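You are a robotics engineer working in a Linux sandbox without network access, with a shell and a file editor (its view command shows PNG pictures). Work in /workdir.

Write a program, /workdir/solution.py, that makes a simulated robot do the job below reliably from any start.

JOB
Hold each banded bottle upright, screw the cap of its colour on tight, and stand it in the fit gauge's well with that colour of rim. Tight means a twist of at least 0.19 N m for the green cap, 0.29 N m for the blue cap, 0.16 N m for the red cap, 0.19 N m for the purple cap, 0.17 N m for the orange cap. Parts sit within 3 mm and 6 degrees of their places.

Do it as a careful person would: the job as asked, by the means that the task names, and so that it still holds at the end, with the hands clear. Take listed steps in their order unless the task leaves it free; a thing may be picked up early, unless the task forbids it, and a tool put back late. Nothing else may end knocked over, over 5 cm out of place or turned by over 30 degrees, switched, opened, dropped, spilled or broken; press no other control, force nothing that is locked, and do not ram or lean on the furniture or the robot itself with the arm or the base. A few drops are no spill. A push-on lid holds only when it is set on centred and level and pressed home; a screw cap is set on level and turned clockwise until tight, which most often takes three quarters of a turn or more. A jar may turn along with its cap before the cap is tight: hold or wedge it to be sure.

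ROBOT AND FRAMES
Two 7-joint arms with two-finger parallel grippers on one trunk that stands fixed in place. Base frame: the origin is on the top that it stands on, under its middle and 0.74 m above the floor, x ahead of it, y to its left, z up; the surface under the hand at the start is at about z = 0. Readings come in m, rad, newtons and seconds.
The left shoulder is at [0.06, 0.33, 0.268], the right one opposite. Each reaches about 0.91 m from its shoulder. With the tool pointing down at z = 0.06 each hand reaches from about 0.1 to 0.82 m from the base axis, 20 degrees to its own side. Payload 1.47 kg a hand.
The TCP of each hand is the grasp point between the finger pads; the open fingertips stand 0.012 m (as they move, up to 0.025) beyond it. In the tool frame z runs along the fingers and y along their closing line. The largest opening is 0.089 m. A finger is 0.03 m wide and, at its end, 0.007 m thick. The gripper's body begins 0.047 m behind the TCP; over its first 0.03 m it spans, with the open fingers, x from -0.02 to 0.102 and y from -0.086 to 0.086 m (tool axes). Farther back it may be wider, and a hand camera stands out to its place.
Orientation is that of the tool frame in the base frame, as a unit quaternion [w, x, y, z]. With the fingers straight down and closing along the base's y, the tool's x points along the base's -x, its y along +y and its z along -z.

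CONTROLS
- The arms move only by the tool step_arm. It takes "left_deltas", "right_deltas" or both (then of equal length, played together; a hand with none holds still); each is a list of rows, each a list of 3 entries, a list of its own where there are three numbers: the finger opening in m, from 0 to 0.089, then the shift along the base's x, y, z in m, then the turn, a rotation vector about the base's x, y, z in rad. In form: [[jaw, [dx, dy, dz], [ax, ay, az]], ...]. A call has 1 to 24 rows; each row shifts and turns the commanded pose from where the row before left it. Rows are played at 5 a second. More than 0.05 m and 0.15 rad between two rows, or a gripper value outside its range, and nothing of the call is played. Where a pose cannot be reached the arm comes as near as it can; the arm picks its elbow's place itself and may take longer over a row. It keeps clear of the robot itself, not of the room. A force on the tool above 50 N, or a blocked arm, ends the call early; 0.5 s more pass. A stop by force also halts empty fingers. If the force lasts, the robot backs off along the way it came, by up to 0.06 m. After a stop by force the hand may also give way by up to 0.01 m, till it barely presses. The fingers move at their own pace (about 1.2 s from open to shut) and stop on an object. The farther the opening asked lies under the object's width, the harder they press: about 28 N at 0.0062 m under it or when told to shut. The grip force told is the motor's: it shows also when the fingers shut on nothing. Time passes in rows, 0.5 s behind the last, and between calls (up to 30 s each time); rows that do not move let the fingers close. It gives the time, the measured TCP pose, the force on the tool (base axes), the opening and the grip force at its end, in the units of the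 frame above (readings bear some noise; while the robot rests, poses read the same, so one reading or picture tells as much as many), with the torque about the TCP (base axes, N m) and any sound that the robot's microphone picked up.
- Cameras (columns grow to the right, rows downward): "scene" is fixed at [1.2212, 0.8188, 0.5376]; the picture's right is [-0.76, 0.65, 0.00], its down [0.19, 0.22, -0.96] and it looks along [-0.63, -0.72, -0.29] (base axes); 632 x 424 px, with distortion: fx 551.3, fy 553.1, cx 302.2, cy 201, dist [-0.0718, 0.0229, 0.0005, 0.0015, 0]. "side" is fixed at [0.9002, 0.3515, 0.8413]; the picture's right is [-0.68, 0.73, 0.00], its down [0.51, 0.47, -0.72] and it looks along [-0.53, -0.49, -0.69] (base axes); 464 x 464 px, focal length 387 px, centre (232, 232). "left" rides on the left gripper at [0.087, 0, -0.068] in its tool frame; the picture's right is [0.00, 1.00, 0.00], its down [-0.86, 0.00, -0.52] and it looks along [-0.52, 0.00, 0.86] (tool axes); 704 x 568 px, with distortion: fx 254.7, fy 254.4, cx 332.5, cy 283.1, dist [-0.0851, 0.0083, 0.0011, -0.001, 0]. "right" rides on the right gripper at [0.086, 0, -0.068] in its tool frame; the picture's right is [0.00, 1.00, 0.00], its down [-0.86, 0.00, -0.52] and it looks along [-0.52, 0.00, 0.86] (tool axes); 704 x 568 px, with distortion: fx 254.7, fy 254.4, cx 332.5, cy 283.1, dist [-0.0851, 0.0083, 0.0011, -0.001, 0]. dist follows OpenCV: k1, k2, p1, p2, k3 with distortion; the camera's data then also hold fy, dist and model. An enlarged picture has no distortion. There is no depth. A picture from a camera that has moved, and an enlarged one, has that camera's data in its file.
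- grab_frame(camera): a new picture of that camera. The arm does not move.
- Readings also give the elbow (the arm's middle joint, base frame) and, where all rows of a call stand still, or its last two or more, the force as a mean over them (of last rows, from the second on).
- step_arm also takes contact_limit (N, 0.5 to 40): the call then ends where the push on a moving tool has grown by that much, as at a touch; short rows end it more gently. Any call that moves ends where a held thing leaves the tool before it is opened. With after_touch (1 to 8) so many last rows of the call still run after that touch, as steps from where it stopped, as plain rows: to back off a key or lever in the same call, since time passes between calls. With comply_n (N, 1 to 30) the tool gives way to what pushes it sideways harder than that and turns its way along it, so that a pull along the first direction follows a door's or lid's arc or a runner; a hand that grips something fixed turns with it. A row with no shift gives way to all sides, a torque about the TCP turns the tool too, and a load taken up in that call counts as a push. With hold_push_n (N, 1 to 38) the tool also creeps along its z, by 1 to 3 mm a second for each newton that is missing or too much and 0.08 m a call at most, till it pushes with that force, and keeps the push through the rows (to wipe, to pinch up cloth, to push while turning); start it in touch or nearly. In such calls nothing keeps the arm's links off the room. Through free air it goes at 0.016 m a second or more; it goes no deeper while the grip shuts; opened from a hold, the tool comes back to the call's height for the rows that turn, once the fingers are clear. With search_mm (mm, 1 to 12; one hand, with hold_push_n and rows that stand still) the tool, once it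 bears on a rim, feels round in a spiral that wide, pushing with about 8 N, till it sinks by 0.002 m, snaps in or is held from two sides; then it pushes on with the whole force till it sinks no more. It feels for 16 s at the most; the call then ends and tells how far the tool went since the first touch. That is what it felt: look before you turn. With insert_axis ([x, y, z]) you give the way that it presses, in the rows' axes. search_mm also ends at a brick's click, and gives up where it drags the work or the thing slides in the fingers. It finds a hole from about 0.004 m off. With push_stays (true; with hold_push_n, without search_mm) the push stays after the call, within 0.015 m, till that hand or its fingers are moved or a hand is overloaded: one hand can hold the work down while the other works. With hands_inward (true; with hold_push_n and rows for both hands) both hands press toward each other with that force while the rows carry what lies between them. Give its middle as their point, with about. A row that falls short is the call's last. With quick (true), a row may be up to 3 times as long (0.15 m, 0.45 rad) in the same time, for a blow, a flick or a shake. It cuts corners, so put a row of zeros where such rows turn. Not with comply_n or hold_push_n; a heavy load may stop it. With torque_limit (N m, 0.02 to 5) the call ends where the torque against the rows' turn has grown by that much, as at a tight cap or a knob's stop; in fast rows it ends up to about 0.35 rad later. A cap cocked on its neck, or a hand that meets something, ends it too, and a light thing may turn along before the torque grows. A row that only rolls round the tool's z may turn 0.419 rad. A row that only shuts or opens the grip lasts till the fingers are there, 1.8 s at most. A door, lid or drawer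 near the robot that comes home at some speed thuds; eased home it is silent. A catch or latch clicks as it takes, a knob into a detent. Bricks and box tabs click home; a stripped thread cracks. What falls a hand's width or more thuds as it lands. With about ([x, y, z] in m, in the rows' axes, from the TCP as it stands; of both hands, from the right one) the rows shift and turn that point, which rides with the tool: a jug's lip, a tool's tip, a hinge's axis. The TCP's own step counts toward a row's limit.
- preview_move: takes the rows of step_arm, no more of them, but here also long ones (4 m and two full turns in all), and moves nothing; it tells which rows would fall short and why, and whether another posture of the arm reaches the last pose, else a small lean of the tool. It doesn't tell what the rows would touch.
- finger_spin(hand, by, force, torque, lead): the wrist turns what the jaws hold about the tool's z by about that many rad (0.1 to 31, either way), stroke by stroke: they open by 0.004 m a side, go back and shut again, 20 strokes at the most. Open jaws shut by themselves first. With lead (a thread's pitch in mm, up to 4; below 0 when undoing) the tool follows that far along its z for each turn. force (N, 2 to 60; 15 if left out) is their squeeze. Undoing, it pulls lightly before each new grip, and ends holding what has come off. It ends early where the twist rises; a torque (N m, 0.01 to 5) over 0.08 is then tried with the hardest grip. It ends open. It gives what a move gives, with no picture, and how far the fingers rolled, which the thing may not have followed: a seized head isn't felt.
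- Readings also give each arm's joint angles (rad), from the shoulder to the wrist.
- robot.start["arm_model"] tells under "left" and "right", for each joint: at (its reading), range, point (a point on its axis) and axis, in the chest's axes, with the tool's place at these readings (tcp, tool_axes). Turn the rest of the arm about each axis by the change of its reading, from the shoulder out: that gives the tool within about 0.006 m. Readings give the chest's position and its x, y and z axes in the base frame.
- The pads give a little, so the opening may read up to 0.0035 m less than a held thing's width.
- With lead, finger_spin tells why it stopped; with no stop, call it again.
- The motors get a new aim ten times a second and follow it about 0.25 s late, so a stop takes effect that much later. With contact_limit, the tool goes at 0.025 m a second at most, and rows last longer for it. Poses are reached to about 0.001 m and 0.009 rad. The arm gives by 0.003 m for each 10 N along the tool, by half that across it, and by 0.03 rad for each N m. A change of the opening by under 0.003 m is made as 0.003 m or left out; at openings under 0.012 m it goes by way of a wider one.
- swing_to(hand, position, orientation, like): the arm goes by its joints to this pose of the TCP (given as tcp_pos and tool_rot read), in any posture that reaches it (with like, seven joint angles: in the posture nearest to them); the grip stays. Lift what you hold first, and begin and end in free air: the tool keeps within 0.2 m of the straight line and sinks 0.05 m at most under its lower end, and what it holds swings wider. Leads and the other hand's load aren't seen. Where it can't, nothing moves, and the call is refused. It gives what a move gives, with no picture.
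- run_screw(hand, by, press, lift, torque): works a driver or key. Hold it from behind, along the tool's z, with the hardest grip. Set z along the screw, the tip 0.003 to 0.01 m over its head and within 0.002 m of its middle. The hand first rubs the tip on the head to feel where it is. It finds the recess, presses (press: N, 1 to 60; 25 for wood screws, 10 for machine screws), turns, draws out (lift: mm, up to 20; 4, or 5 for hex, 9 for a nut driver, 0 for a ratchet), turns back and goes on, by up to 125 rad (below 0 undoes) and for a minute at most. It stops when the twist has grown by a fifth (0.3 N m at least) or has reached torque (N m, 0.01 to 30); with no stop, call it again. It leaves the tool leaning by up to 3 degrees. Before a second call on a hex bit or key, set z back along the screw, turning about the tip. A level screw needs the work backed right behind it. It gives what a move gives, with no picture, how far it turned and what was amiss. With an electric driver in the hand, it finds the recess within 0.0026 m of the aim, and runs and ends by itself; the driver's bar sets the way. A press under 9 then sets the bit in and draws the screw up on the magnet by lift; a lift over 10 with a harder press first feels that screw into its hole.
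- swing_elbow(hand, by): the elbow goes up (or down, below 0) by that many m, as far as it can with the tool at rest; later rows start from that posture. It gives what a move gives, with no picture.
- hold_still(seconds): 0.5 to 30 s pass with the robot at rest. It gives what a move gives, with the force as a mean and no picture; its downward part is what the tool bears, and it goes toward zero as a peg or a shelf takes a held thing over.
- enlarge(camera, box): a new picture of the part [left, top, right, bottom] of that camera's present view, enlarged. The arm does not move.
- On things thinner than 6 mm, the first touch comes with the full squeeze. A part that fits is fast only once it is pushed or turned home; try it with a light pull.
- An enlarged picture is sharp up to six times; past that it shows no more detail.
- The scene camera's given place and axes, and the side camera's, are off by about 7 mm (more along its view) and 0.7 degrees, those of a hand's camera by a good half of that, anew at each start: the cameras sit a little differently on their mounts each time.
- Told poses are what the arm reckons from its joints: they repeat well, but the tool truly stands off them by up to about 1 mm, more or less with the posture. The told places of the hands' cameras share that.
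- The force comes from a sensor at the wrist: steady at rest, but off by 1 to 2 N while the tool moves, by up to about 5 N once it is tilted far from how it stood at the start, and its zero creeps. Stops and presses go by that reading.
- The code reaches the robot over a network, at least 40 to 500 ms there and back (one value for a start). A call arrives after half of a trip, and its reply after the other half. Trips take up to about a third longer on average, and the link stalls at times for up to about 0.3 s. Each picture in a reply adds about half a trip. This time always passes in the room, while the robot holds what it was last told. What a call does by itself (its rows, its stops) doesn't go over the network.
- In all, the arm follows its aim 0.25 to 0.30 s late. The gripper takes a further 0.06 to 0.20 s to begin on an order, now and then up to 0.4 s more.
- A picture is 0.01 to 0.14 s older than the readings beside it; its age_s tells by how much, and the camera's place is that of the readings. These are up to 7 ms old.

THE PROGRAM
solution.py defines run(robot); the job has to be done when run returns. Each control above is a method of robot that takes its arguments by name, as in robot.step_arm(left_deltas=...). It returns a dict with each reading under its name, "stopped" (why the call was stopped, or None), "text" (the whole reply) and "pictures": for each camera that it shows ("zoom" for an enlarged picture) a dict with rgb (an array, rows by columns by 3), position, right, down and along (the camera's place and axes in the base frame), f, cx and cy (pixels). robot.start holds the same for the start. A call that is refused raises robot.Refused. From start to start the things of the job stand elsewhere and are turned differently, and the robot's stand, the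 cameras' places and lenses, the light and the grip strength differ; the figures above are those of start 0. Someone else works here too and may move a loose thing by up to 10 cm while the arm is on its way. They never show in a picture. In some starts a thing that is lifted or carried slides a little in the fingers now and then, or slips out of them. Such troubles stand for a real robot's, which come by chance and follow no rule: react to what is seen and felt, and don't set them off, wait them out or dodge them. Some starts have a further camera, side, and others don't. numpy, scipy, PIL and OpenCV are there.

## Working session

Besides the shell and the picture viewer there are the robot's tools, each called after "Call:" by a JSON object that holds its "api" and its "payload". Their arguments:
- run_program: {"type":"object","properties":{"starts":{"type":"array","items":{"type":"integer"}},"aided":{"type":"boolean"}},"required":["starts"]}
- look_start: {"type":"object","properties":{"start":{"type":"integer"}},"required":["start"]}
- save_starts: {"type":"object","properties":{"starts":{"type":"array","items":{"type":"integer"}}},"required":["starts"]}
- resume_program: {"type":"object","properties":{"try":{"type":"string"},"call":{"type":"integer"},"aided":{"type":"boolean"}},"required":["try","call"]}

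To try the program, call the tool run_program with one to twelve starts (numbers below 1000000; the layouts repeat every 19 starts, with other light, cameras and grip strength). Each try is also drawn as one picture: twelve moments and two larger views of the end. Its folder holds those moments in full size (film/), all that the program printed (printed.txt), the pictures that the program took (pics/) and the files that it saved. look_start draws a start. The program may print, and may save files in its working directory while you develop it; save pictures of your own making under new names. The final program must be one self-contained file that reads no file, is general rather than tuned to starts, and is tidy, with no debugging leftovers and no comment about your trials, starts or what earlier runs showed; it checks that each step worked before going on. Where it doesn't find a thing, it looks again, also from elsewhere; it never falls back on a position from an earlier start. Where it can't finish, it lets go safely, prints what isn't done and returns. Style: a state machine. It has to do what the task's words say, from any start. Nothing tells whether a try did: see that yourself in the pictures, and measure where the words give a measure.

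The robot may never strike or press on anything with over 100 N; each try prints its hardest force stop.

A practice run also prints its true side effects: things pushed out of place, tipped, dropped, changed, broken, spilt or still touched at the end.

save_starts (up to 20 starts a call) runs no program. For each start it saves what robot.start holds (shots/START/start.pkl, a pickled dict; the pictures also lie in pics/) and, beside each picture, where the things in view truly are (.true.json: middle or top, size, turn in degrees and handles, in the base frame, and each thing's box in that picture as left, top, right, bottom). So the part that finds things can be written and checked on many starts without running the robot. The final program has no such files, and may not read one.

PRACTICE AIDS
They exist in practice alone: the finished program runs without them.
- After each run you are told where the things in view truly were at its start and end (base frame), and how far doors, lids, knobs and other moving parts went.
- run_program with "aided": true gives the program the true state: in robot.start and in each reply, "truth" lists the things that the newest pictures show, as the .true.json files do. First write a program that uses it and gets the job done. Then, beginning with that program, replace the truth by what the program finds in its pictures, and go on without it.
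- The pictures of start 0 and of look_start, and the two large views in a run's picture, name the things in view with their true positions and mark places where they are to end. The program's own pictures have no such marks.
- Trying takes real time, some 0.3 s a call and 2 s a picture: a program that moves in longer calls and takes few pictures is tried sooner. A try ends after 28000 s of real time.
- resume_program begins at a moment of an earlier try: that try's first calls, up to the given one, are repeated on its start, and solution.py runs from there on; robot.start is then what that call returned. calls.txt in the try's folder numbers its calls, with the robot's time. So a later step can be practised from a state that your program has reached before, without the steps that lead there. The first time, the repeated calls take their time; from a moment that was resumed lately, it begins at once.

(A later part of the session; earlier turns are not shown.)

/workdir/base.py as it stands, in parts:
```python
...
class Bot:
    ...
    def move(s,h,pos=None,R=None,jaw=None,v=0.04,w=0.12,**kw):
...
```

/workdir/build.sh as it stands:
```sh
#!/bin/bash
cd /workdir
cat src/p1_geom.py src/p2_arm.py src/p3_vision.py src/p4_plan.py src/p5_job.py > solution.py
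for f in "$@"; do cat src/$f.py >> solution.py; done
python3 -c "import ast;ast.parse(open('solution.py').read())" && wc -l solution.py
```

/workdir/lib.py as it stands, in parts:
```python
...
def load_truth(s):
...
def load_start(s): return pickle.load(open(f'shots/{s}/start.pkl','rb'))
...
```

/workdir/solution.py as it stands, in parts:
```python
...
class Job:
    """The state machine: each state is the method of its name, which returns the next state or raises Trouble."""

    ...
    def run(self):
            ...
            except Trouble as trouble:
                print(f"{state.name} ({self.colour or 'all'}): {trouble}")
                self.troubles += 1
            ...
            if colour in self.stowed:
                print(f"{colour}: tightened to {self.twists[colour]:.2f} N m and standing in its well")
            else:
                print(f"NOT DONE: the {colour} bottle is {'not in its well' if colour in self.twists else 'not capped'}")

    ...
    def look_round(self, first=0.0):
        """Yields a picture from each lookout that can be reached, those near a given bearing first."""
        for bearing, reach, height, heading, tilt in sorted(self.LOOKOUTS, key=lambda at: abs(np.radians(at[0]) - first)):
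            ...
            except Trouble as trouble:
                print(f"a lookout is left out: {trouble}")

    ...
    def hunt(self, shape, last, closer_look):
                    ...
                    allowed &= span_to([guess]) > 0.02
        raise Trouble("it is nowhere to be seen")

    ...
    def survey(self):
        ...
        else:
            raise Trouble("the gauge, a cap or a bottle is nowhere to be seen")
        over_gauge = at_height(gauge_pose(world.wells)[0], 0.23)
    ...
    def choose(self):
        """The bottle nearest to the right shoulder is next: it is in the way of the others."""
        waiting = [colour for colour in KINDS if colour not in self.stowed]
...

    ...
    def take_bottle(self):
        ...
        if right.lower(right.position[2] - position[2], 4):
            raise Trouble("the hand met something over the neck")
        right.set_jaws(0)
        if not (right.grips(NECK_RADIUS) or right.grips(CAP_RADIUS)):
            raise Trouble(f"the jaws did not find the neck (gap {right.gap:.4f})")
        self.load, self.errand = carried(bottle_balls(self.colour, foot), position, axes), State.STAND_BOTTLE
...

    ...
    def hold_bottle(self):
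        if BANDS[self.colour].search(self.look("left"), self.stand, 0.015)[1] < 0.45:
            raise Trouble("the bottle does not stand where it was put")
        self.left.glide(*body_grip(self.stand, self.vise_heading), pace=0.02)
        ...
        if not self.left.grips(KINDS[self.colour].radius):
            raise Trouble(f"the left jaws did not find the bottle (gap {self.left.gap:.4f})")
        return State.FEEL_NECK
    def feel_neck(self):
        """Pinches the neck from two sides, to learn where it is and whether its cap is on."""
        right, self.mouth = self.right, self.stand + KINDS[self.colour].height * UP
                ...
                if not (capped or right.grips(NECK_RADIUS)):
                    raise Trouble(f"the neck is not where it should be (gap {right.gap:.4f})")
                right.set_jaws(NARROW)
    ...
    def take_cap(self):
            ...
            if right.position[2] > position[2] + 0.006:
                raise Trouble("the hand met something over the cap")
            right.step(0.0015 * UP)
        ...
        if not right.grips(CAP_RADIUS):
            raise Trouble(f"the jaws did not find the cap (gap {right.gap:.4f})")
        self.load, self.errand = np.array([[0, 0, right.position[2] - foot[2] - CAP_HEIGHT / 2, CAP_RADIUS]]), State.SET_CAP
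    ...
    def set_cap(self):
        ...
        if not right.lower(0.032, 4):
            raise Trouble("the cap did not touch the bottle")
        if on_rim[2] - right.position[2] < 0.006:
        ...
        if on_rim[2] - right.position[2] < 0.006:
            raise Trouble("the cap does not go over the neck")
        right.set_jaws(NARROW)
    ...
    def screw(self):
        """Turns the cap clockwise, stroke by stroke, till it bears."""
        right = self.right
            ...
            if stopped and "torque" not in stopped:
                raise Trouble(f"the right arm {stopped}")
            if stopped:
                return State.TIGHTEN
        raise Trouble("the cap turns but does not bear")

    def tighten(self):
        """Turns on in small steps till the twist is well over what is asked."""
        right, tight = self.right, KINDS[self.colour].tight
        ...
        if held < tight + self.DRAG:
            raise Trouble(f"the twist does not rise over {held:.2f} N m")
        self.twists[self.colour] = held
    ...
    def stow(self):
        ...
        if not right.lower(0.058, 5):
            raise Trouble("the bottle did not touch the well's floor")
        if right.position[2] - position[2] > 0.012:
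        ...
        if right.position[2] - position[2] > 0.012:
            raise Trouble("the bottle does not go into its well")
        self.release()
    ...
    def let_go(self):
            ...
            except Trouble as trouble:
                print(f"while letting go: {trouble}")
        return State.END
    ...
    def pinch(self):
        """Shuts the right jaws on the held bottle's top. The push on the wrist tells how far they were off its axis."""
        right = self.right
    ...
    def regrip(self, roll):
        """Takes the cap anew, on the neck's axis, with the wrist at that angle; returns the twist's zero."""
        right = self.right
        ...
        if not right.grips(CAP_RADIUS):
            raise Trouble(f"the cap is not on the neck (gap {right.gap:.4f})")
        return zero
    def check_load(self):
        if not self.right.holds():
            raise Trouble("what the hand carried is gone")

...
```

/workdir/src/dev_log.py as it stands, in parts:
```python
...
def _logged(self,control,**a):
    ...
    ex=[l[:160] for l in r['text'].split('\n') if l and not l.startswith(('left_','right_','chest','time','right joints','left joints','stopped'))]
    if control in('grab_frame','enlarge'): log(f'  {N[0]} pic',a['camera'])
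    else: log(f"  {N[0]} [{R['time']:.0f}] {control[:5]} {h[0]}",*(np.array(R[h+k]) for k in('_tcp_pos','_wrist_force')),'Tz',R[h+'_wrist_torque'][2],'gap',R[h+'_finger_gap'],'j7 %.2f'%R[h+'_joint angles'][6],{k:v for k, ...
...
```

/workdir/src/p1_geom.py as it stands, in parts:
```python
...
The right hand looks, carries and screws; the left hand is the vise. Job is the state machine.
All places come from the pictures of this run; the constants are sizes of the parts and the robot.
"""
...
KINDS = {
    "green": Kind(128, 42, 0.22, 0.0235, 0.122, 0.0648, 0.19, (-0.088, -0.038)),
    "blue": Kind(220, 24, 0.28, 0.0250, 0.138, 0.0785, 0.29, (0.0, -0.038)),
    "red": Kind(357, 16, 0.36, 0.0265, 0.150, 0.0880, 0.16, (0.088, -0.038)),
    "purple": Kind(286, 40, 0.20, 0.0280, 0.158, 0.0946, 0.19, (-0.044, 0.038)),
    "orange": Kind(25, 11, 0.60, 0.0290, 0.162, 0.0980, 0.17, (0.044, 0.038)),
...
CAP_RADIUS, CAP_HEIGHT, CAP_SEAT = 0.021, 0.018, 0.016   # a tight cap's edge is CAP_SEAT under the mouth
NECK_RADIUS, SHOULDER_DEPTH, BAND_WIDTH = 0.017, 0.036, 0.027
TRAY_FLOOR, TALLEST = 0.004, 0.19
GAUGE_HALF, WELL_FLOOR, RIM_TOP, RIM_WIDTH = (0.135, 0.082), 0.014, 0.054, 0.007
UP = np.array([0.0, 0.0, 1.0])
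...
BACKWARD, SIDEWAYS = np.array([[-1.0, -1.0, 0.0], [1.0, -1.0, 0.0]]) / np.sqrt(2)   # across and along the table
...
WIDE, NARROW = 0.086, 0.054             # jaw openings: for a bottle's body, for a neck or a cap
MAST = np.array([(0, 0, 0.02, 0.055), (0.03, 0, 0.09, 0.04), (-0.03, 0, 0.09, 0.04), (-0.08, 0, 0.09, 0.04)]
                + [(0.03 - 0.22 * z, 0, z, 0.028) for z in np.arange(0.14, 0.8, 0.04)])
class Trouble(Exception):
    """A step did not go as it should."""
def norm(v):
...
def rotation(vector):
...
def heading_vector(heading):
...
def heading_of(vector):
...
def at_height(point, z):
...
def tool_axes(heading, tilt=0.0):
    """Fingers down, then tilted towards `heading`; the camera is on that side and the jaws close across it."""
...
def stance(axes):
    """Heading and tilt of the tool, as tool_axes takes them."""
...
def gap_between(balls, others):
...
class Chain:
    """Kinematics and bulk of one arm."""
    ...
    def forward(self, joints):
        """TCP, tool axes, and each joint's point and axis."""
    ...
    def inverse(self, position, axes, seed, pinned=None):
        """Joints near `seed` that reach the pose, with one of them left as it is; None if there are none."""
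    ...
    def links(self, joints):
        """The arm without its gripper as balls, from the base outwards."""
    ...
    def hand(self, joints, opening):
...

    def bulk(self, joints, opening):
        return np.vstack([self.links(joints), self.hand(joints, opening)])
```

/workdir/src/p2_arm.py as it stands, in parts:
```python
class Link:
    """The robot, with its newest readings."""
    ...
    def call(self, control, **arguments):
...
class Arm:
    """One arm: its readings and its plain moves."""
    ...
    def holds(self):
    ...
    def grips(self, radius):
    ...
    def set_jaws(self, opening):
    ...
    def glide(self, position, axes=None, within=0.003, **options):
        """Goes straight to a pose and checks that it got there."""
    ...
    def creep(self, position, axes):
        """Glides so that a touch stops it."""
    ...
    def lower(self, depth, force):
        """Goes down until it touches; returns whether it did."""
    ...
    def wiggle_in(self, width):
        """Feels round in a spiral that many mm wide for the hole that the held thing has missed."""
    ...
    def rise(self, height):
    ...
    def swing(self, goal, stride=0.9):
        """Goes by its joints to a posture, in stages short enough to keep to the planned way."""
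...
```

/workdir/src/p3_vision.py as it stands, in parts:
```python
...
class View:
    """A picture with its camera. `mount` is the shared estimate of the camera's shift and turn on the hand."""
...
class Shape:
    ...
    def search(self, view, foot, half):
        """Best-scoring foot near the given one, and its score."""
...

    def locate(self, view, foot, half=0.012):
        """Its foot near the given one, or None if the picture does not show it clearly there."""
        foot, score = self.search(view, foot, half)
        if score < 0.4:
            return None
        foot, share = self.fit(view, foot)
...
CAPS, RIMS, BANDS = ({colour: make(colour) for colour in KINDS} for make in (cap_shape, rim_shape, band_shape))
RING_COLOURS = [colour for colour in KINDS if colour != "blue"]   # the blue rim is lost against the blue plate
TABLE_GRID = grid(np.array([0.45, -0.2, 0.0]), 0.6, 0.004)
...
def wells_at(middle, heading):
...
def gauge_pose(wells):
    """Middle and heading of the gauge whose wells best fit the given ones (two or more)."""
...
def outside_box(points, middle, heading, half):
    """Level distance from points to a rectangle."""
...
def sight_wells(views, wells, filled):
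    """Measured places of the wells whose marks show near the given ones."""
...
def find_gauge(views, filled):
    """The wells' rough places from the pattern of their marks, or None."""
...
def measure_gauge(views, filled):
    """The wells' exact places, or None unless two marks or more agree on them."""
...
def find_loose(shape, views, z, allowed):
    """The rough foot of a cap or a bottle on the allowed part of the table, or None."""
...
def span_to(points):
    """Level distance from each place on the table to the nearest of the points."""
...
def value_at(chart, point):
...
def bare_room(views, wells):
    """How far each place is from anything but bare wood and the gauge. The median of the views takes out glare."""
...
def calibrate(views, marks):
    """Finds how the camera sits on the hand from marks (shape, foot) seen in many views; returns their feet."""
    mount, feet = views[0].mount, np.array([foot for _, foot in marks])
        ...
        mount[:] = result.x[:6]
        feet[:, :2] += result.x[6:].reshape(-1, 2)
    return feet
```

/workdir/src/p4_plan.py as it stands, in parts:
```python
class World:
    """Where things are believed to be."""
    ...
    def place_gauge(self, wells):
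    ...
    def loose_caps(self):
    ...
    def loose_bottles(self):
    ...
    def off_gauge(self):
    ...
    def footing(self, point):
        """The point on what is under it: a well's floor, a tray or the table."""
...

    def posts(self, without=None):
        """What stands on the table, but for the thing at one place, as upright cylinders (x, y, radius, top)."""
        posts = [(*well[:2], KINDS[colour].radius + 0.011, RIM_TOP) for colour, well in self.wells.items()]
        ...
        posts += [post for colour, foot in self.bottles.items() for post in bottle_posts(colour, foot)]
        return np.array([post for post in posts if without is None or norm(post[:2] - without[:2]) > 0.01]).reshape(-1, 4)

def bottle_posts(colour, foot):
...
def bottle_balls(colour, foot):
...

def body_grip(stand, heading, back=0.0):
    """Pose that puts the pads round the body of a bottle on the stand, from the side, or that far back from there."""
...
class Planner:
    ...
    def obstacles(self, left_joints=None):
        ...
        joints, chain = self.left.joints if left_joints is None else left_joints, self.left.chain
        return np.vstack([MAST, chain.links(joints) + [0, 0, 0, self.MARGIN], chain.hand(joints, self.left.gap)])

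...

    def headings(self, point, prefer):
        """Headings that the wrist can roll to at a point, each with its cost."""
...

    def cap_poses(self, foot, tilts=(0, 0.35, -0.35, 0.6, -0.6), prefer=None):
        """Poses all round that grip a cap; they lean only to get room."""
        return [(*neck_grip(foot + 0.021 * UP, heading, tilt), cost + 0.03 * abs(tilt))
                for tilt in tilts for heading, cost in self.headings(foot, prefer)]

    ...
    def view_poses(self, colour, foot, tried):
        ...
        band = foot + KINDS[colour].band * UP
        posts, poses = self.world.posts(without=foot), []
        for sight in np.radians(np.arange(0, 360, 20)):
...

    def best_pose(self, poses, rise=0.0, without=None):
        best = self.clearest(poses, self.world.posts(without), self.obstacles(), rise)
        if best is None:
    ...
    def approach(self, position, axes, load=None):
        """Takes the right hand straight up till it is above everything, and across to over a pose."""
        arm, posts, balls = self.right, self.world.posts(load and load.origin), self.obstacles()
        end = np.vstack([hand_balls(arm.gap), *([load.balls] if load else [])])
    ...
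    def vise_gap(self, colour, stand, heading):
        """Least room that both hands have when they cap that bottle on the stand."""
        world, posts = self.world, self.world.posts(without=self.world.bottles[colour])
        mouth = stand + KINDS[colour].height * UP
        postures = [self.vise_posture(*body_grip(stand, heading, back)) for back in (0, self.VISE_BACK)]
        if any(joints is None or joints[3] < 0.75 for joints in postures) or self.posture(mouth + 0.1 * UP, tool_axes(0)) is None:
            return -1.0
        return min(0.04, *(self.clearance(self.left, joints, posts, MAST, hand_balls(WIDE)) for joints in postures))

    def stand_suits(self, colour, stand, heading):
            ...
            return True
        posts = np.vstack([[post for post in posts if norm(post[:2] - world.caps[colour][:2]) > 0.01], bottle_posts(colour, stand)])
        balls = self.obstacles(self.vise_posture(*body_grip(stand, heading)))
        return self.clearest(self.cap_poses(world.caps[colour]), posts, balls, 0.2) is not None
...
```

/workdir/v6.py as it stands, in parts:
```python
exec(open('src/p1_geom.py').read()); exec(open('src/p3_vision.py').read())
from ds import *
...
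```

```bash
cd /workdir && python3 - <<'EOF'
def sub(path, old, new, count=1):
    s=open(path).read(); assert old in s,(path,old); open(path,'w').write(s.replace(old,new,count))
p='src/p4_plan.py'
sub(p,'''    def posts(self, without=None):
        """What stands on the table, but for the thing at one place, as upright cylinders (x, y, radius, top)."""''','''    def posts(self, *without):
        """What stands on the table, but for the things at some places, as upright cylinders (x, y, radius, top)."""''')
sub(p,'''        return np.array([post for post in posts if without is None or norm(post[:2] - without[:2]) > 0.01]).reshape(-1, 4)''',
'''        return np.array([post for post in posts if all(norm(post[:2] - place[:2]) > 0.01 for place in without)])''')
sub(p,'self.world.posts(without=foot), []','self.world.posts(foot), []')
sub(p,'''    def best_pose(self, poses, rise=0.0, without=None):
        best = self.clearest(poses, self.world.posts(without), self.obstacles(), rise)''','''    def best_pose(self, poses, *without, rise=0.2):
        best = self.clearest(poses, self.world.posts(*without), self.obstacles(), rise)''')
sub(p,'''self.world.posts(load and load.origin), self.obstacles()''','''self.world.posts(*([load.origin] if load else [])), self.obstacles()''')
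sub(p,'''        world, posts = self.world, self.world.posts(without=self.world.bottles[colour])
        mouth = stand + KINDS[colour].height * UP
        postures = [self.vise_posture(*body_grip(stand, heading, back)) for back in (0, self.VISE_BACK)]
        if any(joints is None or joints[3] < 0.75 for joints in postures) or self.posture(mouth + 0.1 * UP, tool_axes(0)) is None:
            return -1.0
''','''        posts = self.world.posts(self.world.bottles[colour])
        postures = [self.vise_posture(*body_grip(stand, heading, back)) for back in (0, self.VISE_BACK)]
        if any(joints is None or joints[3] < 0.75 for joints in postures):
            return -1.0
''')
sub(p,'"""Least room that both hands have when they cap that bottle on the stand."""','"""Least room that the left arm has when it holds that bottle on the stand, or waits for it."""')
sub(p,'''        world, posts = self.world, self.world.posts(without=self.world.bottles[colour])
        mouth = stand + KINDS[colour].height * UP
''','''        world, posts = self.world, self.world.posts(self.world.bottles[colour])
        mouth = stand + KINDS[colour].height * UP
        if self.posture(at_height(stand, 0.26), tool_axes(self.right.bearing(stand))) is None:
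            return False
''')
sub(p,'''        posts = np.vstack([[post for post in posts if norm(post[:2] - world.caps[colour][:2]) > 0.01], bottle_posts(colour, stand)])
''','''        posts = np.vstack([world.posts(world.bottles[colour], world.caps[colour]), bottle_posts(colour, stand)])
''')
v='src/p3_vision.py'
sub(v,'''    def locate(self, view, foot, half=0.012):''','''    def locate(self, view, foot, half=0.012, least=0.4):''')
sub(v,'        if score < 0.4:\n','        if score < least:\n')
sub(v,'''from marks (shape, foot) seen in many views; returns their feet."""''','''from marks (shape, rough foot) seen in many views."""''')
sub(v,'''        feet[:, :2] += result.x[6:].reshape(-1, 2)
    return feet
''','''        feet[:, :2] += result.x[6:].reshape(-1, 2)
''')
EOF
cat > src/p5_job.py <<'EOF'


class State(Enum):
    SURVEY = auto()
    CHOOSE = auto()
    FIND_BOTTLE = auto()
    TAKE_BOTTLE = auto()
    PLACE_VISE = auto()
    STAND_BOTTLE = auto()
    HOLD_BOTTLE = auto()
    FEEL_NECK = auto()
    FIND_CAP = auto()
    TAKE_CAP = auto()
    SET_CAP = auto()
    SCREW = auto()
    TIGHTEN = auto()
    TAKE_BACK = auto()
    STOW = auto()
    INSPECT = auto()
    RECOVER = auto()
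    PUT_BACK = auto()
    GIVE_UP = auto()
    END = auto()


class Job:
    """The state machine: each state is the method of its name, which returns the next state or raises Trouble."""

    PATIENCE = 14       # troubles allowed for one bottle
    LOOKOUTS = (        # bearing and reach from the right shoulder, height, heading, tilt
        (45, 0.43, 0.33, 45, 0.15), (5, 0.45, 0.32, -25, 1.0), (-35, 0.45, 0.32, -5, 1.0),
        (15, 0.45, 0.33, 15, 0.4), (-20, 0.55, 0.33, -20, 0.5), (70, 0.42, 0.33, 70, 0.5), (-60, 0.4, 0.33, -60, 0.6))
    PARKED = np.array([2.4, -0.25, -2.65, 1.45, 0, 1.2, -2.4])     # the left arm's joints when it is out of the way
    STIFFNESS = 1400.0  # N for each m that the hand is off a held bottle's neck
    DRAG = 0.04         # twist that the thread's friction takes, N m
    LEAST_TURN = 3.5    # a cap that bears after less than this is cocked, rad

    def __init__(self, robot):
        self.link, self.world = Link(robot), World()
        self.left, self.right = Arm(self.link, "left"), Arm(self.link, "right")
        self.plan = Planner(self.world, self.left, self.right)
        self.mounts = {"left": np.zeros(6), "right": np.zeros(6)}
        self.stand = self.vise_heading = None
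        self.colour = None      # of the bottle in work
        self.mouth = None       # of that bottle, as felt on the stand
        self.turned = 0.0       # how far its cap has been screwed on
        self.load = None        # what the right hand carries
        self.twists, self.given_up = {}, set()
        self.failed, self.troubles = None, {colour: Counter() for colour in (None, *KINDS)}

    def run(self):
        state = State.SURVEY
        while state is not State.END:
            try:
                state = getattr(self, state.name.lower())()
            except Trouble as trouble:
                print(f"{state.name} ({self.colour or 'all'}): {trouble}")
                self.failed, self.plan.shunned = state, self.plan.shunned + self.plan.chosen
                self.troubles[self.colour][state] += 1
                state = State.RECOVER if sum(self.troubles[self.colour].values()) < self.PATIENCE else State.GIVE_UP
        for colour in KINDS:
            if colour in self.world.stowed:
                print(f"{colour}: tightened to {self.twists[colour]:.2f} N m and standing in its well")
            else:
                print(f"NOT DONE: the {colour} bottle is {'not in its well' if colour in self.twists else 'not capped'}")

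    # States

    def survey(self):
        """Finds the gauge, the caps, the bottles and the bare table. The first time it calibrates the right camera."""
        world, views = self.world, []
        self.right.set_jaws(NARROW)
        self.park_vise()
        for view in self.look_round():
            views.append(view)
            if len(views) >= 3 and self.find_all(views):
                break
        else:
            raise Trouble("the gauge, a cap or a bottle is nowhere to be seen")
        if world.room is None:
            over_caps = at_height(np.mean(list(world.caps.values()), axis=0), 0.15)
            views += [self.look_down(over_caps, askew) for askew in (0.6, -2.0)]
        views += [self.look_down(self.over_gauge(0.23), askew) for askew in (-2.3, -0.8, 0.8, 2.3)]
        if world.room is None:
            calibrate(views, [(RIMS[colour], world.wells[colour]) for colour in RING_COLOURS]
                      + [(CAPS[colour], world.caps[colour]) for colour in KINDS])
        rough, wells = world.wells, measure_gauge(views[-4:], world.stowed)
        if wells is None or max(norm(wells[colour] - rough[colour]) for colour in KINDS) > 0.03:
            raise Trouble("the gauge is not where it was a moment ago")
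        self.find_all(views)
        world.place_gauge(wells)
        world.room = bare_room(views, wells)
        return State.CHOOSE

    def choose(self):
        """The bottle nearest to the right shoulder is next: it is in the way of the others."""
        waiting = {colour: foot for colour, foot in self.world.loose_bottles().items() if colour not in self.given_up}
        if not waiting:
            return State.END
        if self.colour not in waiting:
            self.colour = min(waiting, key=lambda colour: norm(waiting[colour] - self.right.chain.shoulder))
            self.plan.shunned = []
        return State.FIND_BOTTLE

    def find_bottle(self):
        self.hunt(self.world.bottles, BANDS[self.colour], self.sight_bottle)
        return State.TAKE_BOTTLE

    def take_bottle(self):
        right, foot = self.right, self.world.bottles[self.colour]
        self.reach_down(*self.plan.best_pose(self.plan.neck_poses(foot + KINDS[self.colour].height * UP), foot))
        right.set_jaws(0)
        if not (right.grips(NECK_RADIUS) or right.grips(CAP_RADIUS)):
            raise Trouble(f"the jaws did not find the neck (gap {right.gap:.4f})")
        self.load = Load(foot, bottle_balls(self.colour, foot), right)
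        return State.STAND_BOTTLE

    def place_vise(self):
        """Chooses the stand and brings the left hand to wait beside it."""
        stand, heading = self.plan.choose_stand(self.colour)
        self.park_vise()
        position, axes = body_grip(stand, heading, self.plan.VISE_BACK)
        self.left.set_jaws(WIDE)
        self.stand, self.vise_heading = stand, heading
        for height in (0.15, 0.06):
            self.left.swing(self.plan.vise_posture(position + height * UP, axes))
        self.left.creep(position, axes)
        return State.STAND_BOTTLE

    def stand_bottle(self):
        right, plan, load = self.right, self.plan, self.load
        if self.stand is None or not plan.stand_suits(self.colour, self.stand, self.vise_heading):
            return State.PLACE_VISE
        position, axes = plan.best_pose(plan.poses(self.stand, load.tilt, load.hang), load.origin)
        plan.approach(position, axes, load)
        view = self.look()
        self.track(view)
        self.watch_gauge(view)
        if not plan.stand_suits(self.colour, self.stand, self.vise_heading):
            raise Trouble("the stand is no longer free")
        self.set_down(position, axes)
        self.world.bottles[self.colour] = self.stand
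        return State.HOLD_BOTTLE

    def hold_bottle(self):
        if BANDS[self.colour].search(self.look("left"), self.stand, 0.015)[1] < 0.45:
            raise Trouble("the bottle does not stand where it was put")
        self.left.creep(*body_grip(self.stand, self.vise_heading))
        self.left.set_jaws(0)
        if not self.left.grips(KINDS[self.colour].radius):
            raise Trouble(f"the left jaws did not find the bottle (gap {self.left.gap:.4f})")
        return State.FEEL_NECK

    def feel_neck(self):
        """Pinches the neck from two sides, to learn where it is and whether its cap is on."""
        right, self.mouth = self.right, self.stand + KINDS[self.colour].height * UP
        for heading in (self.vise_heading + np.pi, self.vise_heading + np.pi / 2):
            self.reach_down(self.mouth + 0.007 * UP, tool_axes(heading))
            for _ in range(3):
                right.glide(self.mouth + 0.007 * UP, tool_axes(heading), within=0.001)
                off, capped = self.pinch(), right.grips(CAP_RADIUS)
                if not (capped or right.grips(NECK_RADIUS)):
                    raise Trouble(f"the neck is not where it should be (gap {right.gap:.4f})")
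                right.set_jaws(NARROW)
                if off < 0.0015:
                    break
        if capped:
            self.world.capped.add(self.colour)
            return State.TAKE_BACK if self.colour in self.twists else State.SCREW
        self.world.capped.discard(self.colour)
        self.twists.pop(self.colour, None)
        return State.FIND_CAP

    def find_cap(self):
        self.hunt(self.world.caps, CAPS[self.colour], self.sight_cap)
        return State.TAKE_CAP

    def take_cap(self):
        right, foot = self.right, self.world.caps[self.colour]
        position, axes = cap_grip(foot, *stance(right.axes))
        right.glide(position + 0.025 * UP, axes, within=0.001)
        if right.lower(right.position[2] - position[2], 4):
            if right.position[2] > position[2] + 0.006:
                raise Trouble("the hand met something over the cap")
            right.step(0.0015 * UP)
        right.set_jaws(0)
        if not right.grips(CAP_RADIUS):
            raise Trouble(f"the jaws did not find the cap (gap {right.gap:.4f})")
        self.load, self.turned = Load(foot, np.array([[*(foot + CAP_HEIGHT / 2 * UP), CAP_RADIUS]]), right), 0.0
        return State.SET_CAP

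    def set_cap(self):
        right, plan, load = self.right, self.plan, self.load
        poses = plan.poses(self.mouth, load.tilt, load.hang, prefer=right.bearing(self.mouth) + 2.6)
        on_rim, axes = plan.best_pose(poses, self.stand, rise=0.04)
        plan.travel(on_rim + 0.01 * UP, axes, load)
        self.check_load()
        right.glide(on_rim + 0.01 * UP, axes, within=0.001)
        if not right.lower(0.032, 4):
            raise Trouble("the cap did not touch the bottle")
        if on_rim[2] - right.position[2] < 0.006:
            self.check_load()
            right.wiggle_in(5)
        if on_rim[2] - right.position[2] < 0.006:
            raise Trouble("the cap does not go over the neck")
        right.set_jaws(NARROW)
        self.load = None
        self.world.capped.add(self.colour)
        right.glide(self.mouth + 0.012 * UP, tool_axes(stance(axes)[0]))
        return State.SCREW

    def screw(self):
        """Turns the cap clockwise, stroke by stroke, till it bears."""
        for _ in range(3):
            self.regrip(-2.75)
            stopped = self.turn_cap(2.75 - self.right.joints[6], hold_push_n=4, torque_limit=0.07)
            if stopped and "torque" not in stopped:
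                raise Trouble(f"the right arm {stopped}")
            if stopped:
                return State.TIGHTEN
        raise Trouble("the cap turns but does not bear")

    def tighten(self):
        """Turns on in small steps till the twist is well over what is asked."""
        right, tight = self.right, KINDS[self.colour].tight
        zero, held = self.regrip(-0.4), 0.0
        for count in range(24):
            self.turn_cap(0.05)
            twist = right.twist - zero
            if twist > 0.13 and self.turned < self.LEAST_TURN:
                self.regrip(2.75)
                self.turn_cap(-self.turned - 1.0, hold_push_n=2)
                self.turned = 0.0
                raise Trouble("the cap bore too early and has been turned back")
            if twist > tight:
                right.step()
                held = max(held, (twist + right.twist - zero) / 2)
            if held > 1.25 * tight + self.DRAG:
                break
            if count == 8 and twist < 0.1:
                return State.SCREW
        if held < tight + self.DRAG:
            raise Trouble(f"the twist does not rise over {held:.2f} N m")
        self.twists[self.colour] = held
        return State.TAKE_BACK

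    def take_back(self):
        """Takes the capped bottle from the vise, with a grip that will have room at its well."""
        right, plan, height = self.right, self.plan, KINDS[self.colour].height
        stowed_cap = self.world.wells[self.colour] + (height - CAP_SEAT) * UP
        tilt = stance(plan.best_pose(plan.cap_poses(stowed_cap), self.stand)[1])[1]
        if abs(tilt) > 0.01 or not right.holds():
            self.release()
            self.reach_down(*plan.best_pose(plan.cap_poses(self.mouth - CAP_SEAT * UP, [tilt]), self.stand, rise=0.1))
            self.pinch()
        if not right.grips(CAP_RADIUS):
            raise Trouble(f"the jaws did not find the cap (gap {right.gap:.4f})")
        self.open_vise()
        foot = self.world.bottles[self.colour] = self.mouth - height * UP
        self.load = Load(foot, bottle_balls(self.colour, foot), right)
        return State.STOW

    def stow(self):
        right, plan, world, load = self.right, self.plan, self.world, self.load
        well = world.wells[self.colour]
        poses = plan.poses(well, load.tilt, load.hang, prefer=heading_of(gauge_pose(world.wells)[0] - well))
        position, axes = plan.best_pose(poses, load.origin)
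        plan.approach(position, axes, load)
        self.check_gauge()
        right.creep(position + 0.065 * UP, axes)
        rims = [offset for colour, offset in self.check_gauge().items() if colour not in world.stowed]
        self.check_load()
        for _ in range(2):
            right.glide(well + np.median(rims or [np.zeros(3)], axis=0) + 0.05 * UP - right.axes @ load.hang, axes, within=0.001)
        if not right.lower(0.058, 5):
            raise Trouble("the bottle did not touch the well's floor")
        if right.position[2] - position[2] > 0.015:
            self.check_load()
            right.wiggle_in(7)
        if right.position[2] - position[2] > 0.015:
            raise Trouble("the bottle does not go into its well")
        world.stowed.add(self.colour)
        world.bottles[self.colour] = well
        self.release()
        return State.INSPECT

    def inspect(self):
        """Only the bottles that are seen in their wells count as stowed."""
        unseen = set(self.world.stowed)
        for askew in (0.0, 1.5, -1.5):
            offsets = self.watch_gauge(self.look_down(self.over_gauge(0.32), askew))
            unseen -= {colour for colour, offset in offsets.items() if norm(offset) < 0.006}
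            if not unseen:
                return State.CHOOSE
        self.world.stowed -= unseen
        raise Trouble(f"not seen in its well: {', '.join(sorted(unseen))}")

    def recover(self):
        """Goes on from what the hands are found to hold. After a step's third failure all is put down and surveyed anew."""
        afresh = self.troubles[self.colour][self.failed] % 3 == 0
        if self.load is not None and self.right.holds():
            if afresh:
                return State.STAND_BOTTLE if self.failed is State.STOW else State.PUT_BACK
            return self.failed
        self.release()
        if afresh or self.failed is State.SURVEY or self.colour is None:
            return State.SURVEY
        if self.colour in self.world.stowed:
            return State.INSPECT
        if self.left.grips(KINDS[self.colour].radius):
            return State.FEEL_NECK
        self.open_vise()
        return State.FIND_BOTTLE

    def put_back(self):
        load = self.load
        position, axes = self.plan.best_pose(self.plan.poses(load.origin, load.tilt, load.hang), load.origin, rise=0.1)
        self.plan.approach(position, axes, load)
        self.set_down(position, axes)
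        return State.SURVEY

    def give_up(self):
        """Leaves this bottle: puts down what is held and clears both hands."""
        def put_down_here():
            self.right.lower(self.right.position[2] - 0.02, 3)

        self.given_up.add(self.colour)
        for step in (self.put_back, put_down_here, self.release, self.open_vise):
            try:
                if (self.load is not None and self.right.holds()) or step in (self.release, self.open_vise):
                    step()
            except Trouble as trouble:
                print(f"while letting go: {trouble}")
        return State.END if self.colour is None else State.CHOOSE

    # Looking

    def look(self, camera="right"):
        return View(self.link.call("grab_frame", camera=camera)["pictures"][camera], self.mounts[camera])

    def look_from(self, position, axes):
        self.plan.travel(position, axes)
        return self.look()

    def look_round(self, first=None):
        """Yields a picture from each lookout that can be reached, those near a given bearing first."""
        lookouts = self.LOOKOUTS if first is None else sorted(self.LOOKOUTS, key=lambda at: abs(np.radians(at[0]) - first))
        for bearing, reach, height, heading, tilt in lookouts:
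            position = at_height(self.right.chain.shoulder, height) + reach * heading_vector(np.radians(bearing))
            try:
                yield self.look_from(position, tool_axes(np.radians(heading), tilt))
            except Trouble as trouble:
                print(f"a lookout is left out: {trouble}")

    def look_down(self, point, askew):
        return self.look_from(*self.plan.best_pose(self.plan.poses(point, prefer=self.right.bearing(point) + askew), rise=0))

    def over_gauge(self, height):
        """The place over the gauge's middle, or the nearest to it where the arm has room."""
        middle, shoulder = at_height(gauge_pose(self.world.wells)[0], height), at_height(self.right.chain.shoulder, height)
        return shoulder + (middle - shoulder) * max(1.0, 0.3 / norm(middle - shoulder))

    def find_all(self, views):
        """Takes the rough places of all things from the pictures, if they show them all."""
        world, wells = self.world, find_gauge(views, self.world.stowed)
        if wells is None:
            return False
        allowed = outside_box(TABLE_GRID, *gauge_pose(wells), GAUGE_HALF) > 0.012
        caps = {colour: find_loose(CAPS[colour], views, TRAY_FLOOR, allowed) for colour in KINDS.keys() - world.capped}
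        bottles = {colour: find_loose(BANDS[colour], views, TRAY_FLOOR / 2, allowed) for colour in KINDS.keys() - world.stowed}
        if any(foot is None for foot in (*caps.values(), *bottles.values())):
            return False
        world.caps.update(caps)
        world.bottles.update(bottles)
        world.place_gauge(wells)
        return True

    def track(self, view):
        """Brings the places of the loose things up to date, as far as the picture shows them clearly."""
        world = self.world
        for things, loose, shapes in ((world.bottles, world.loose_bottles(), BANDS), (world.caps, world.loose_caps(), CAPS)):
            for colour, foot in loose.items():
                if norm((foot - view.position)[:2]) < 0.36 and not (self.load and self.load.origin is foot):
                    seen = shapes[colour].locate(view, foot, half=0.12, least=0.7)
                    if seen is not None and value_at(world.off_gauge(), seen) > 0.012:
                        things[colour] = seen

    def watch_gauge(self, view):
        """How far off their places the gauge's marks show, by colour. If it stands elsewhere, that is noted and raised."""
        world = self.world
        seen = sight_wells([view], world.wells, world.stowed)
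        offsets = {colour: seen[colour] - world.wells[colour] for colour in seen}
        if offsets and np.median([norm(offset) for offset in offsets.values()]) < 0.004:
            return offsets
        wells = measure_gauge([view], world.stowed)
        if wells is None:
            return {}
        world.place_gauge(wells)
        raise Trouble("the gauge is not where it was")

    def check_gauge(self):
        offsets = self.watch_gauge(self.look())
        if not offsets:
            raise Trouble("the gauge is not to be seen under the hand")
        return offsets

    def hunt(self, things, shape, closer_look):
        """Finds the bottle or cap in work from close by: where it was, else near there, else anywhere."""
        last, allowed = things[self.colour], self.world.off_gauge() > 0.012

        def guesses():
            yield last
            for reach in (0.14, 2.0):
                for view in self.look_round(self.right.bearing(last)):
                    guess = find_loose(shape, [view], TRAY_FLOOR / 2, allowed & (span_to([last]) < reach))
                    if guess is not None:
                        yield guess
                        allowed[span_to([guess]) < 0.02] = False

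        for things[self.colour] in guesses():
            foot = closer_look(things[self.colour])
            if foot is not None:
                things[self.colour] = foot
                return
        things[self.colour] = last
        raise Trouble("it is nowhere to be seen")

    def sight_bottle(self, foot):
        foot, tried = at_height(foot, max(TRAY_FLOOR / 2, self.world.footing(foot)[2] - TRAY_FLOOR / 2)), []
        for _ in range(2):
            view = self.look_from(*self.plan.best_pose(self.plan.view_poses(self.colour, foot, tried), rise=0))
            self.track(view)
            seen = BANDS[self.colour].locate(view, foot, 0.025)
            if seen is not None:
                return seen
            tried.append(view.position)
        return None

    def sight_cap(self, foot):
        foot = self.world.footing(foot)
        position, axes = self.plan.best_pose(self.plan.cap_poses(foot), foot)
        return CAPS[self.colour].locate(self.look_from(position + 0.06 * UP, axes), foot, 0.02)

    # Hands

    def reach_down(self, position, axes):
        """Brings the open right hand down over a bottle's top."""
        self.plan.travel(position + 0.035 * UP, axes)
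        self.right.glide(position + 0.035 * UP, axes, within=0.0015)
        if self.right.lower(self.right.position[2] - position[2], 4):
            raise Trouble("the hand met something over the neck")

    def set_down(self, position, axes):
        """Lowers the load from high over its place till it stands, and lets go of it."""
        self.right.creep(position + 0.02 * UP, axes)
        self.check_load()
        if not self.right.lower(0.03, 3):
            raise Trouble("what the hand carries did not touch the table")
        if self.right.position[2] - position[2] > 0.015:
            raise Trouble("something is in the way under the hand")
        self.release()

    def pinch(self):
        """Shuts the right jaws on the held bottle's top. The push on the wrist tells how far they were off its axis."""
        right = self.right
        place, force, across = right.position, right.force, right.axes[:, 1] * [1, 1, 0]
        right.set_jaws(0)
        off = np.clip((right.force - force) @ across / self.STIFFNESS, -0.004, 0.004)
        self.mouth = self.mouth + across * ((place - self.mouth) @ across + off)
        return abs(off)

    def regrip(self, roll):
        """Takes the cap anew, on the neck's axis, with the wrist at that angle; returns the twist's zero."""
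        right = self.right
        right.set_jaws(0.051)
        right.glide(self.mouth + 0.012 * UP)
        right.step(turn=(right.joints[6] - roll) * UP, turn_pace=0.4)
        axes = tool_axes(stance(right.axes)[0])
        right.glide(self.mouth + 0.012 * UP, axes, within=0.001)
        zero = right.twist
        if self.pinch() > 0.001:
            right.glide(self.mouth + 0.012 * UP, axes)
        if not right.grips(CAP_RADIUS):
            raise Trouble(f"the cap is not on the neck (gap {right.gap:.4f})")
        return zero

    def turn_cap(self, angle, **options):
        """Turns the gripped cap clockwise; returns why it stopped early, or None."""
        first = self.right.joints[6]
        stopped = self.right.step(turn=-angle * UP, turn_pace=0.15, **options)
        self.turned += self.right.joints[6] - first
        return stopped

    def check_load(self):
        if not self.right.holds():
            raise Trouble("what the hand carried is gone")

    def release(self):
        right, self.load = self.right, None
        right.set_jaws(max(NARROW, min(WIDE, right.gap + 0.008)) if right.holds() else NARROW)
        if right.position[2] < 0.22:
            right.rise(0.05)

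    def open_vise(self):
        if self.stand is not None:
            self.left.set_jaws(WIDE)
            self.left.creep(*body_grip(self.stand, self.vise_heading, self.plan.VISE_BACK))

    def park_vise(self):
        """Takes the left arm away from the work, once the right one is out of its way."""
        left, right = self.left, self.right
        self.open_vise()
        if right.bearing(right.position) > 0.4:
            aside = at_height(right.chain.shoulder, 0.34) + 0.45 * heading_vector(0.0)
            self.plan.approach(*self.plan.best_pose(self.plan.poses(aside, stance(right.axes)[1]), rise=0), self.load)
        if self.stand is not None:
            left.rise(0.15)
            left.swing(self.PARKED)
            self.stand = None
        elif left.joints[0] < 1.5:
            left.glide(at_height(left.position, max(0.3, left.position[2])))
            left.swing(np.array([-0.4, 0.2, 0, 1.5, 0, 1.3, -2.4]))
            left.swing(self.PARKED, stride=4)


def run(robot):
    Job(robot).run()
EOF
python3 - <<'EOF'
def sub(path, old, new, count=1):
    s=open(path).read(); assert old in s,(path,old); open(path,'w').write(s.replace(old,new,count))
p='src/p4_plan.py'
sub(p,'''def body_grip(''','''def cap_grip(foot, heading, tilt):
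    return neck_grip(foot + (CAP_HEIGHT + 0.003) * UP, heading, tilt)


def body_grip(''')
sub(p,'(*neck_grip(foot + 0.021 * UP, heading, tilt), cost','(*cap_grip(foot, heading, tilt), cost')
sub(p,'''    def cap_poses(self, foot, tilts=(0, 0.35, -0.35, 0.6, -0.6), prefer=None):''','''    def cap_poses(self, foot, tilts=(0, 0.35, -0.35, 0.6, -0.6)):''')
sub(p,'self.headings(foot, prefer)]','self.headings(foot)]')
sub(p,'def headings(self, point, prefer):','def headings(self, point, prefer=None):')
EOF
./build.sh; cat ds.py; cat v6.py | head -40
```

```text
1383 solution.py
import glob,json,numpy as np,cv2
from lib import load_pic
def dataset(pat='runs/011_*'):
    for d in sorted(glob.glob(pat)):
        m=json.load(open(d+'/meta.json')); fs=sorted(glob.glob(d+'/pics/*right.png'))[1:]
        yield d,m['truth'],list(zip(m['tags'],fs))
exec(open('src/p1_geom.py').read()); exec(open('src/p3_vision.py').read())
from ds import *
import re,sys
np.set_printoptions(precision=1,suppress=True,linewidth=220)
for d in sorted(glob.glob(sys.argv[1])):
    L=open(d+'/log.txt').read(); st=np.array(re.search(r'stand \[(.*?)\]',L)[1].split(),float)
    cols=re.findall(r'== hold_bottle (\w+)',L); o=[]
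    for c,f in zip(cols,sorted(glob.glob(d+'/pics/*left.png'))[1:]):
        v=View(load_pic(f),np.zeros(6)); f0,sc=BANDS[c].search(v,st,.02); f1,sh=BANDS[c].fit(v,f0); e=rotation(-heading_of(v.position-st)*UP)
        o.append(f'{c[0]} {sc:.2f} {sh:.2f} {(e@(f0-st))[:2]*1000}')
    print(d,*o)
```

```bash
cd /workdir && python3 - <<'EOF'
def sub(path, old, new, count=1):
    s=open(path).read(); assert old in s,(path,old); open(path,'w').write(s.replace(old,new,count))
sub('src/p4_plan.py','chain.hand(joints, self.left.gap)])','chain.hand(joints, WIDE)])')
sub('src/p5_job.py','''        for things[self.colour] in guesses():
            foot = closer_look(things[self.colour])
''','''        for guess in guesses():
            things[self.colour] = guess
            foot = closer_look(guess)
''')
sub('src/p1_geom.py','''

    def bulk(self, joints, opening):
        return np.vstack([self.links(joints), self.hand(joints, opening)])
''','\n')
EOF
cat > mc.py <<'EOF'
"""Kinematic stand-in: runs the state machine with true places, to exercise the planner."""
import sys,types,time,pickle,io,contextlib,re,glob,json
for p in('p1_geom','p2_arm','p3_vision','p4_plan','p5_job'): exec(open(f'src/{p}.py').read())
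from lib import load_start,load_truth
np.set_printoptions(precision=3,suppress=True,linewidth=220)
def tfoot(T,n): t=T[n]; return np.array([*t['centre'][:2],t['foot_top_z'][0]])
class Fake:
    class Refused(Exception): pass
    def __init__(s,st):
        s.start=st; s.r=dict(st); s.ch={h:Chain(st,h) for h in('left','right')}; s.calls=0; s.back=0
        for h in s.ch: s.set(h,np.array(st[h+'_joint angles']))
        s.start=dict(s.r)
    def set(s,h,j):
        p,a,_,_=s.ch[h].forward(j); s.r=dict(s.r); s.r.update({h+'_tcp_pos':p,h+'_tool_rot':np.roll(Rotation.from_matrix(a).as_quat(),1),h+'_joint angles':j,'stopped':None})
        if h=='right': l=s.ch[h].links(j); s.back=max(s.back,(l[:,:3]@BACKWARD+l[:,3]).max())
    def step_arm(s,left_deltas=None,right_deltas=None,**o):
        h='left' if left_deltas else 'right'; rows=left_deltas or right_deltas; j=np.array(s.r[h+'_joint angles']); p,a,_,_=s.ch[h].forward(j); s.calls+=1
        for k,(g,d,t) in enumerate(rows):
            p=p+d; a=rotation(t)@a
            if k%3==2 or k==len(rows)-1:
                keep=Chain.STRETCHED; Chain.STRETCHED=0; n=s.ch[h].inverse(p,a,j); Chain.STRETCHED=keep
                if n is not None: j=n
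        s.set(h,j); s.r[h+'_finger_gap']=max(g,.041); return s.r
    def swing_to(s,hand,like,**o): s.calls+=1; s.set(hand,np.array(like)); return s.r
def lower(self,depth,force):
    d={.03:.02,.032:.02,.058:.05}.get(depth); self.step(-(d or depth)*UP); return d is not None
Arm.lower=lower; Arm.grips=lambda s,r:s.holds(); Chain.limits_=None
def rects(T,skip):
    return [(np.array(t['centre']),np.radians(t['yaw']),np.array(t['size'][:2])/2) for n,t in T.items() if n in('cap tray','bottle tray','fit gauge') and n not in skip]
class Sim(Job):
    def look(s,camera='right'): return None
    def track(s,view): s.event(); s.world.caps.update({c:s.caps[c] for c in s.world.loose_caps()})
    def event(s):
        s.n+=1
        if s.move and s.n==s.move[0]:
            _,kind,rng=s.move
            for _ in range(300):
                d=heading_vector(rng.uniform(0,2*np.pi))*rng.uniform(.06,.10)
                if kind=='gauge':
                    m,h=gauge_pose(s.wells); m=m+d; pts=np.array([m+rotation(h*UP)@[x*GAUGE_HALF[0],y*GAUGE_HALF[1],0] for x in np.linspace(-1,1,9) for y in np.linspace(-1,1,7)])
                    extra=[s.stand] if s.stand is not None and s.load is None else []
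                    ok=all(outside_box(pts,*r).min()>0.002 for r in rects(s.T,['fit gauge'])) and all(np.linalg.norm((pts-e)[:,:2],axis=1).min()>.05 for e in extra); r=.08
                else:
                    c=s.colour
                    if c is None or c in s.world.capped: s.move=(s.n+1,kind,rng); return
                    things=s.caps if kind=='cap' else s.bottles; pts=(things[c]+d)[None]; r=.11
                    if kind=='bottle' and s.load is not None: s.move=(s.n+1,kind,rng); return
                    oth=[p for k,p in [*s.caps.items(),*s.world.bottles.items()] if p is not things[c]]
                    ok=outside_box(pts,*gauge_pose(s.wells),GAUGE_HALF).min()>.03 and min(norm((pts[0]-p)[:2]) for p in oth)>.06
                ok=ok and (pts@-BACKWARD).max()<.335 and all(np.linalg.norm((pts-b)[:,:2],axis=1).min()>r for b in(s.left.chain.shoulder,s.right.chain.shoulder))
                ok=ok and gap_between(np.column_stack([pts,np.full(len(pts),.02)]),np.vstack([MAST,s.left.chain.hand(s.left.joints,WIDE)]))>0
                if ok:
                    if kind=='gauge': s.wells=wells_at(m,h)
                    else: things[c]=pts[0]
                    s.note=f'{kind} {s.colour} by {d[:2]}'; return
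    def survey(s):
        s.right.set_jaws(NARROW); s.park_vise(); w=s.world
        w.caps.update(s.caps); w.bottles.update({c:p for c,p in s.bottles.items() if c not in w.stowed}); w.place_gauge(s.wells)
        for v,_ in zip(s.look_round(),range(3)): pass
        if w.room is None: [s.look_down(at_height(np.mean(list(w.caps.values()),axis=0),.15),a) for a in(.6,-2)]
        [s.look_down(s.over_gauge(.23),a) for a in(-2.3,-.8,.8,2.3)]
        w.room=np.min([outside_box(TABLE_GRID,*r)-.003 for r in rects(s.T,['fit gauge'])]+[.352+TABLE_GRID@BACKWARD],axis=0)
        return State.CHOOSE
    def watch_gauge(s,v):
        s.event()
        if norm(s.wells['red']-s.world.wells['red'])>0: s.world.place_gauge(s.wells); raise Trouble('moved')
        return {c:np.zeros(3) for c in KINDS}
    def find_bottle(s):
        s.event(); f=s.world.bottles[s.colour]=s.bottles[s.colour]; s.look_from(*s.plan.best_pose(s.plan.view_poses(s.colour,f,[]),rise=0)); return State.TAKE_BOTTLE
    def find_cap(s):
        s.event(); f=s.world.caps[s.colour]=s.caps[s.colour]; p,a=s.plan.best_pose(s.plan.cap_poses(f),f); s.look_from(p+.06*UP,a); s.tilts+='c' if abs(stance(a)[1])>.1 else ''; return State.TAKE_CAP
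    def hold_bottle(s): s.bottles[s.colour]=s.stand; s.left.creep(*body_grip(s.stand,s.vise_heading)); s.left.set_jaws(0); return State.FEEL_NECK
    def feel_neck(s):
        s.mouth=s.stand+KINDS[s.colour].height*UP
        for h in(np.pi,np.pi/2): s.reach_down(s.mouth+.007*UP,tool_axes(s.vise_heading+h))
        return State.TAKE_BACK if s.colour in s.twists else State.FIND_CAP
    def screw(s): s.regrip(-.4); s.twists[s.colour]=1; return State.TAKE_BACK
    def stow(s): s.tilts+='w' if abs(s.load.tilt)>.1 else ''; return Job.stow(s)
    def place_vise(s): s.tilts+='V'; return Job.place_vise(s)
def trial(lay,kind=None,seed=0):
    st=load_start(lay); T=load_truth(lay)
    for k in range(lay+19,25,19): T={**load_truth(k),**T}
    rob=Fake(st); j=Sim(rob); j.T=T; g=T['fit gauge']; j.wells=wells_at(np.array(g['centre']),np.radians(g['yaw'])); j.n=0; j.note=''; j.tilts=''
    j.caps={c:tfoot(T,c+' cap') for c in KINDS if c+' cap' in T}; j.bottles={c:tfoot(T,c+' banded bottle') for c in KINDS if c+' banded bottle' in T}
    for c in KINDS:
        if c not in j.caps or c not in j.bottles: j.given_up.add(c)
    rng=np.random.default_rng(seed*100+lay); j.move=(int(rng.integers(1,28)),kind,rng) if kind else None
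    out=io.StringIO(); t=time.process_time()
    with contextlib.redirect_stdout(out): j.run()
    msgs=[l for l in out.getvalue().split('\n') if l and 'tightened' not in l and ': moved' not in l]
    return j,rob,msgs,time.process_time()-t
if __name__=='__main__':
    kind=None if sys.argv[1]=='none' else sys.argv[1]
    for seed in eval(sys.argv[3]) if len(sys.argv)>3 else [0]:
      for lay in eval(sys.argv[2]):
        j,rob,msgs,t=trial(lay,kind,seed)
        print(lay,seed,len(j.world.stowed),j.tilts,'back %.3f'%rob.back,'cpu %.0f'%t,j.note,'|'.join(m[:75] for m in list(dict.fromkeys(msgs))[:3]),f'({len(msgs)})' if msgs else '',flush=True)
EOF
python3 -c "
from lib import *
T=load_truth(0); print({k:T['cap tray'][k] for k in T['cap tray']}); print(T['bottle tray'])"
export OMP_NUM_THREADS=1 OPENBLAS_NUM_THREADS=1; (python3 mc.py none "range(0,10)" > v/a.txt 2>&1 &  python3 mc.py none "range(10,19)" > v/b.txt 2>&1; wait); cat v/a.txt v/b.txt
```

```text
{'name': 'cap tray', 'centre': [0.204, 0.083, 0.006], 'size': [0.23, 0.16, 0.011], 'yaw': 125.0, 'tilt': 0, 'foot_top_z': [0.0, 0.011], 'box': [292, -45, 444, 31]}
{'name': 'bottle tray', 'centre': [0.612, -0.371, 0.006], 'size': [0.27, 0.19, 0.011], 'yaw': 135.0, 'tilt': 0, 'foot_top_z': [0.0, 0.011], 'box': [25, 145, 181, 332]}
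0 0 5 V back 0.384 cpu 5   
1 0 5 V back 0.400 cpu 5   
2 0 5 V back 0.422 cpu 6   
3 0 5 V back 0.427 cpu 5   
4 0 5 V back 0.385 cpu 6   
5 0 5 V back 0.370 cpu 7   
6 0 5 V back 0.379 cpu 5   
7 0 5 Vw back 0.372 cpu 7   
8 0 5 V back 0.374 cpu 6   
9 0 5 Vw back 0.421 cpu 7   
10 0 5 V back 0.362 cpu 8   
11 0 5 V back 0.412 cpu 7   
12 0 5 V back 0.362 cpu 8   
13 0 5 V back 0.362 cpu 7   
14 0 5 Vw back 0.416 cpu 6   
15 0 5 Vw back 0.402 cpu 7   
16 0 5 V back 0.390 cpu 5   
17 0 5 Vw back 0.421 cpu 7   
18 0 5 V back 0.426 cpu 6   
```

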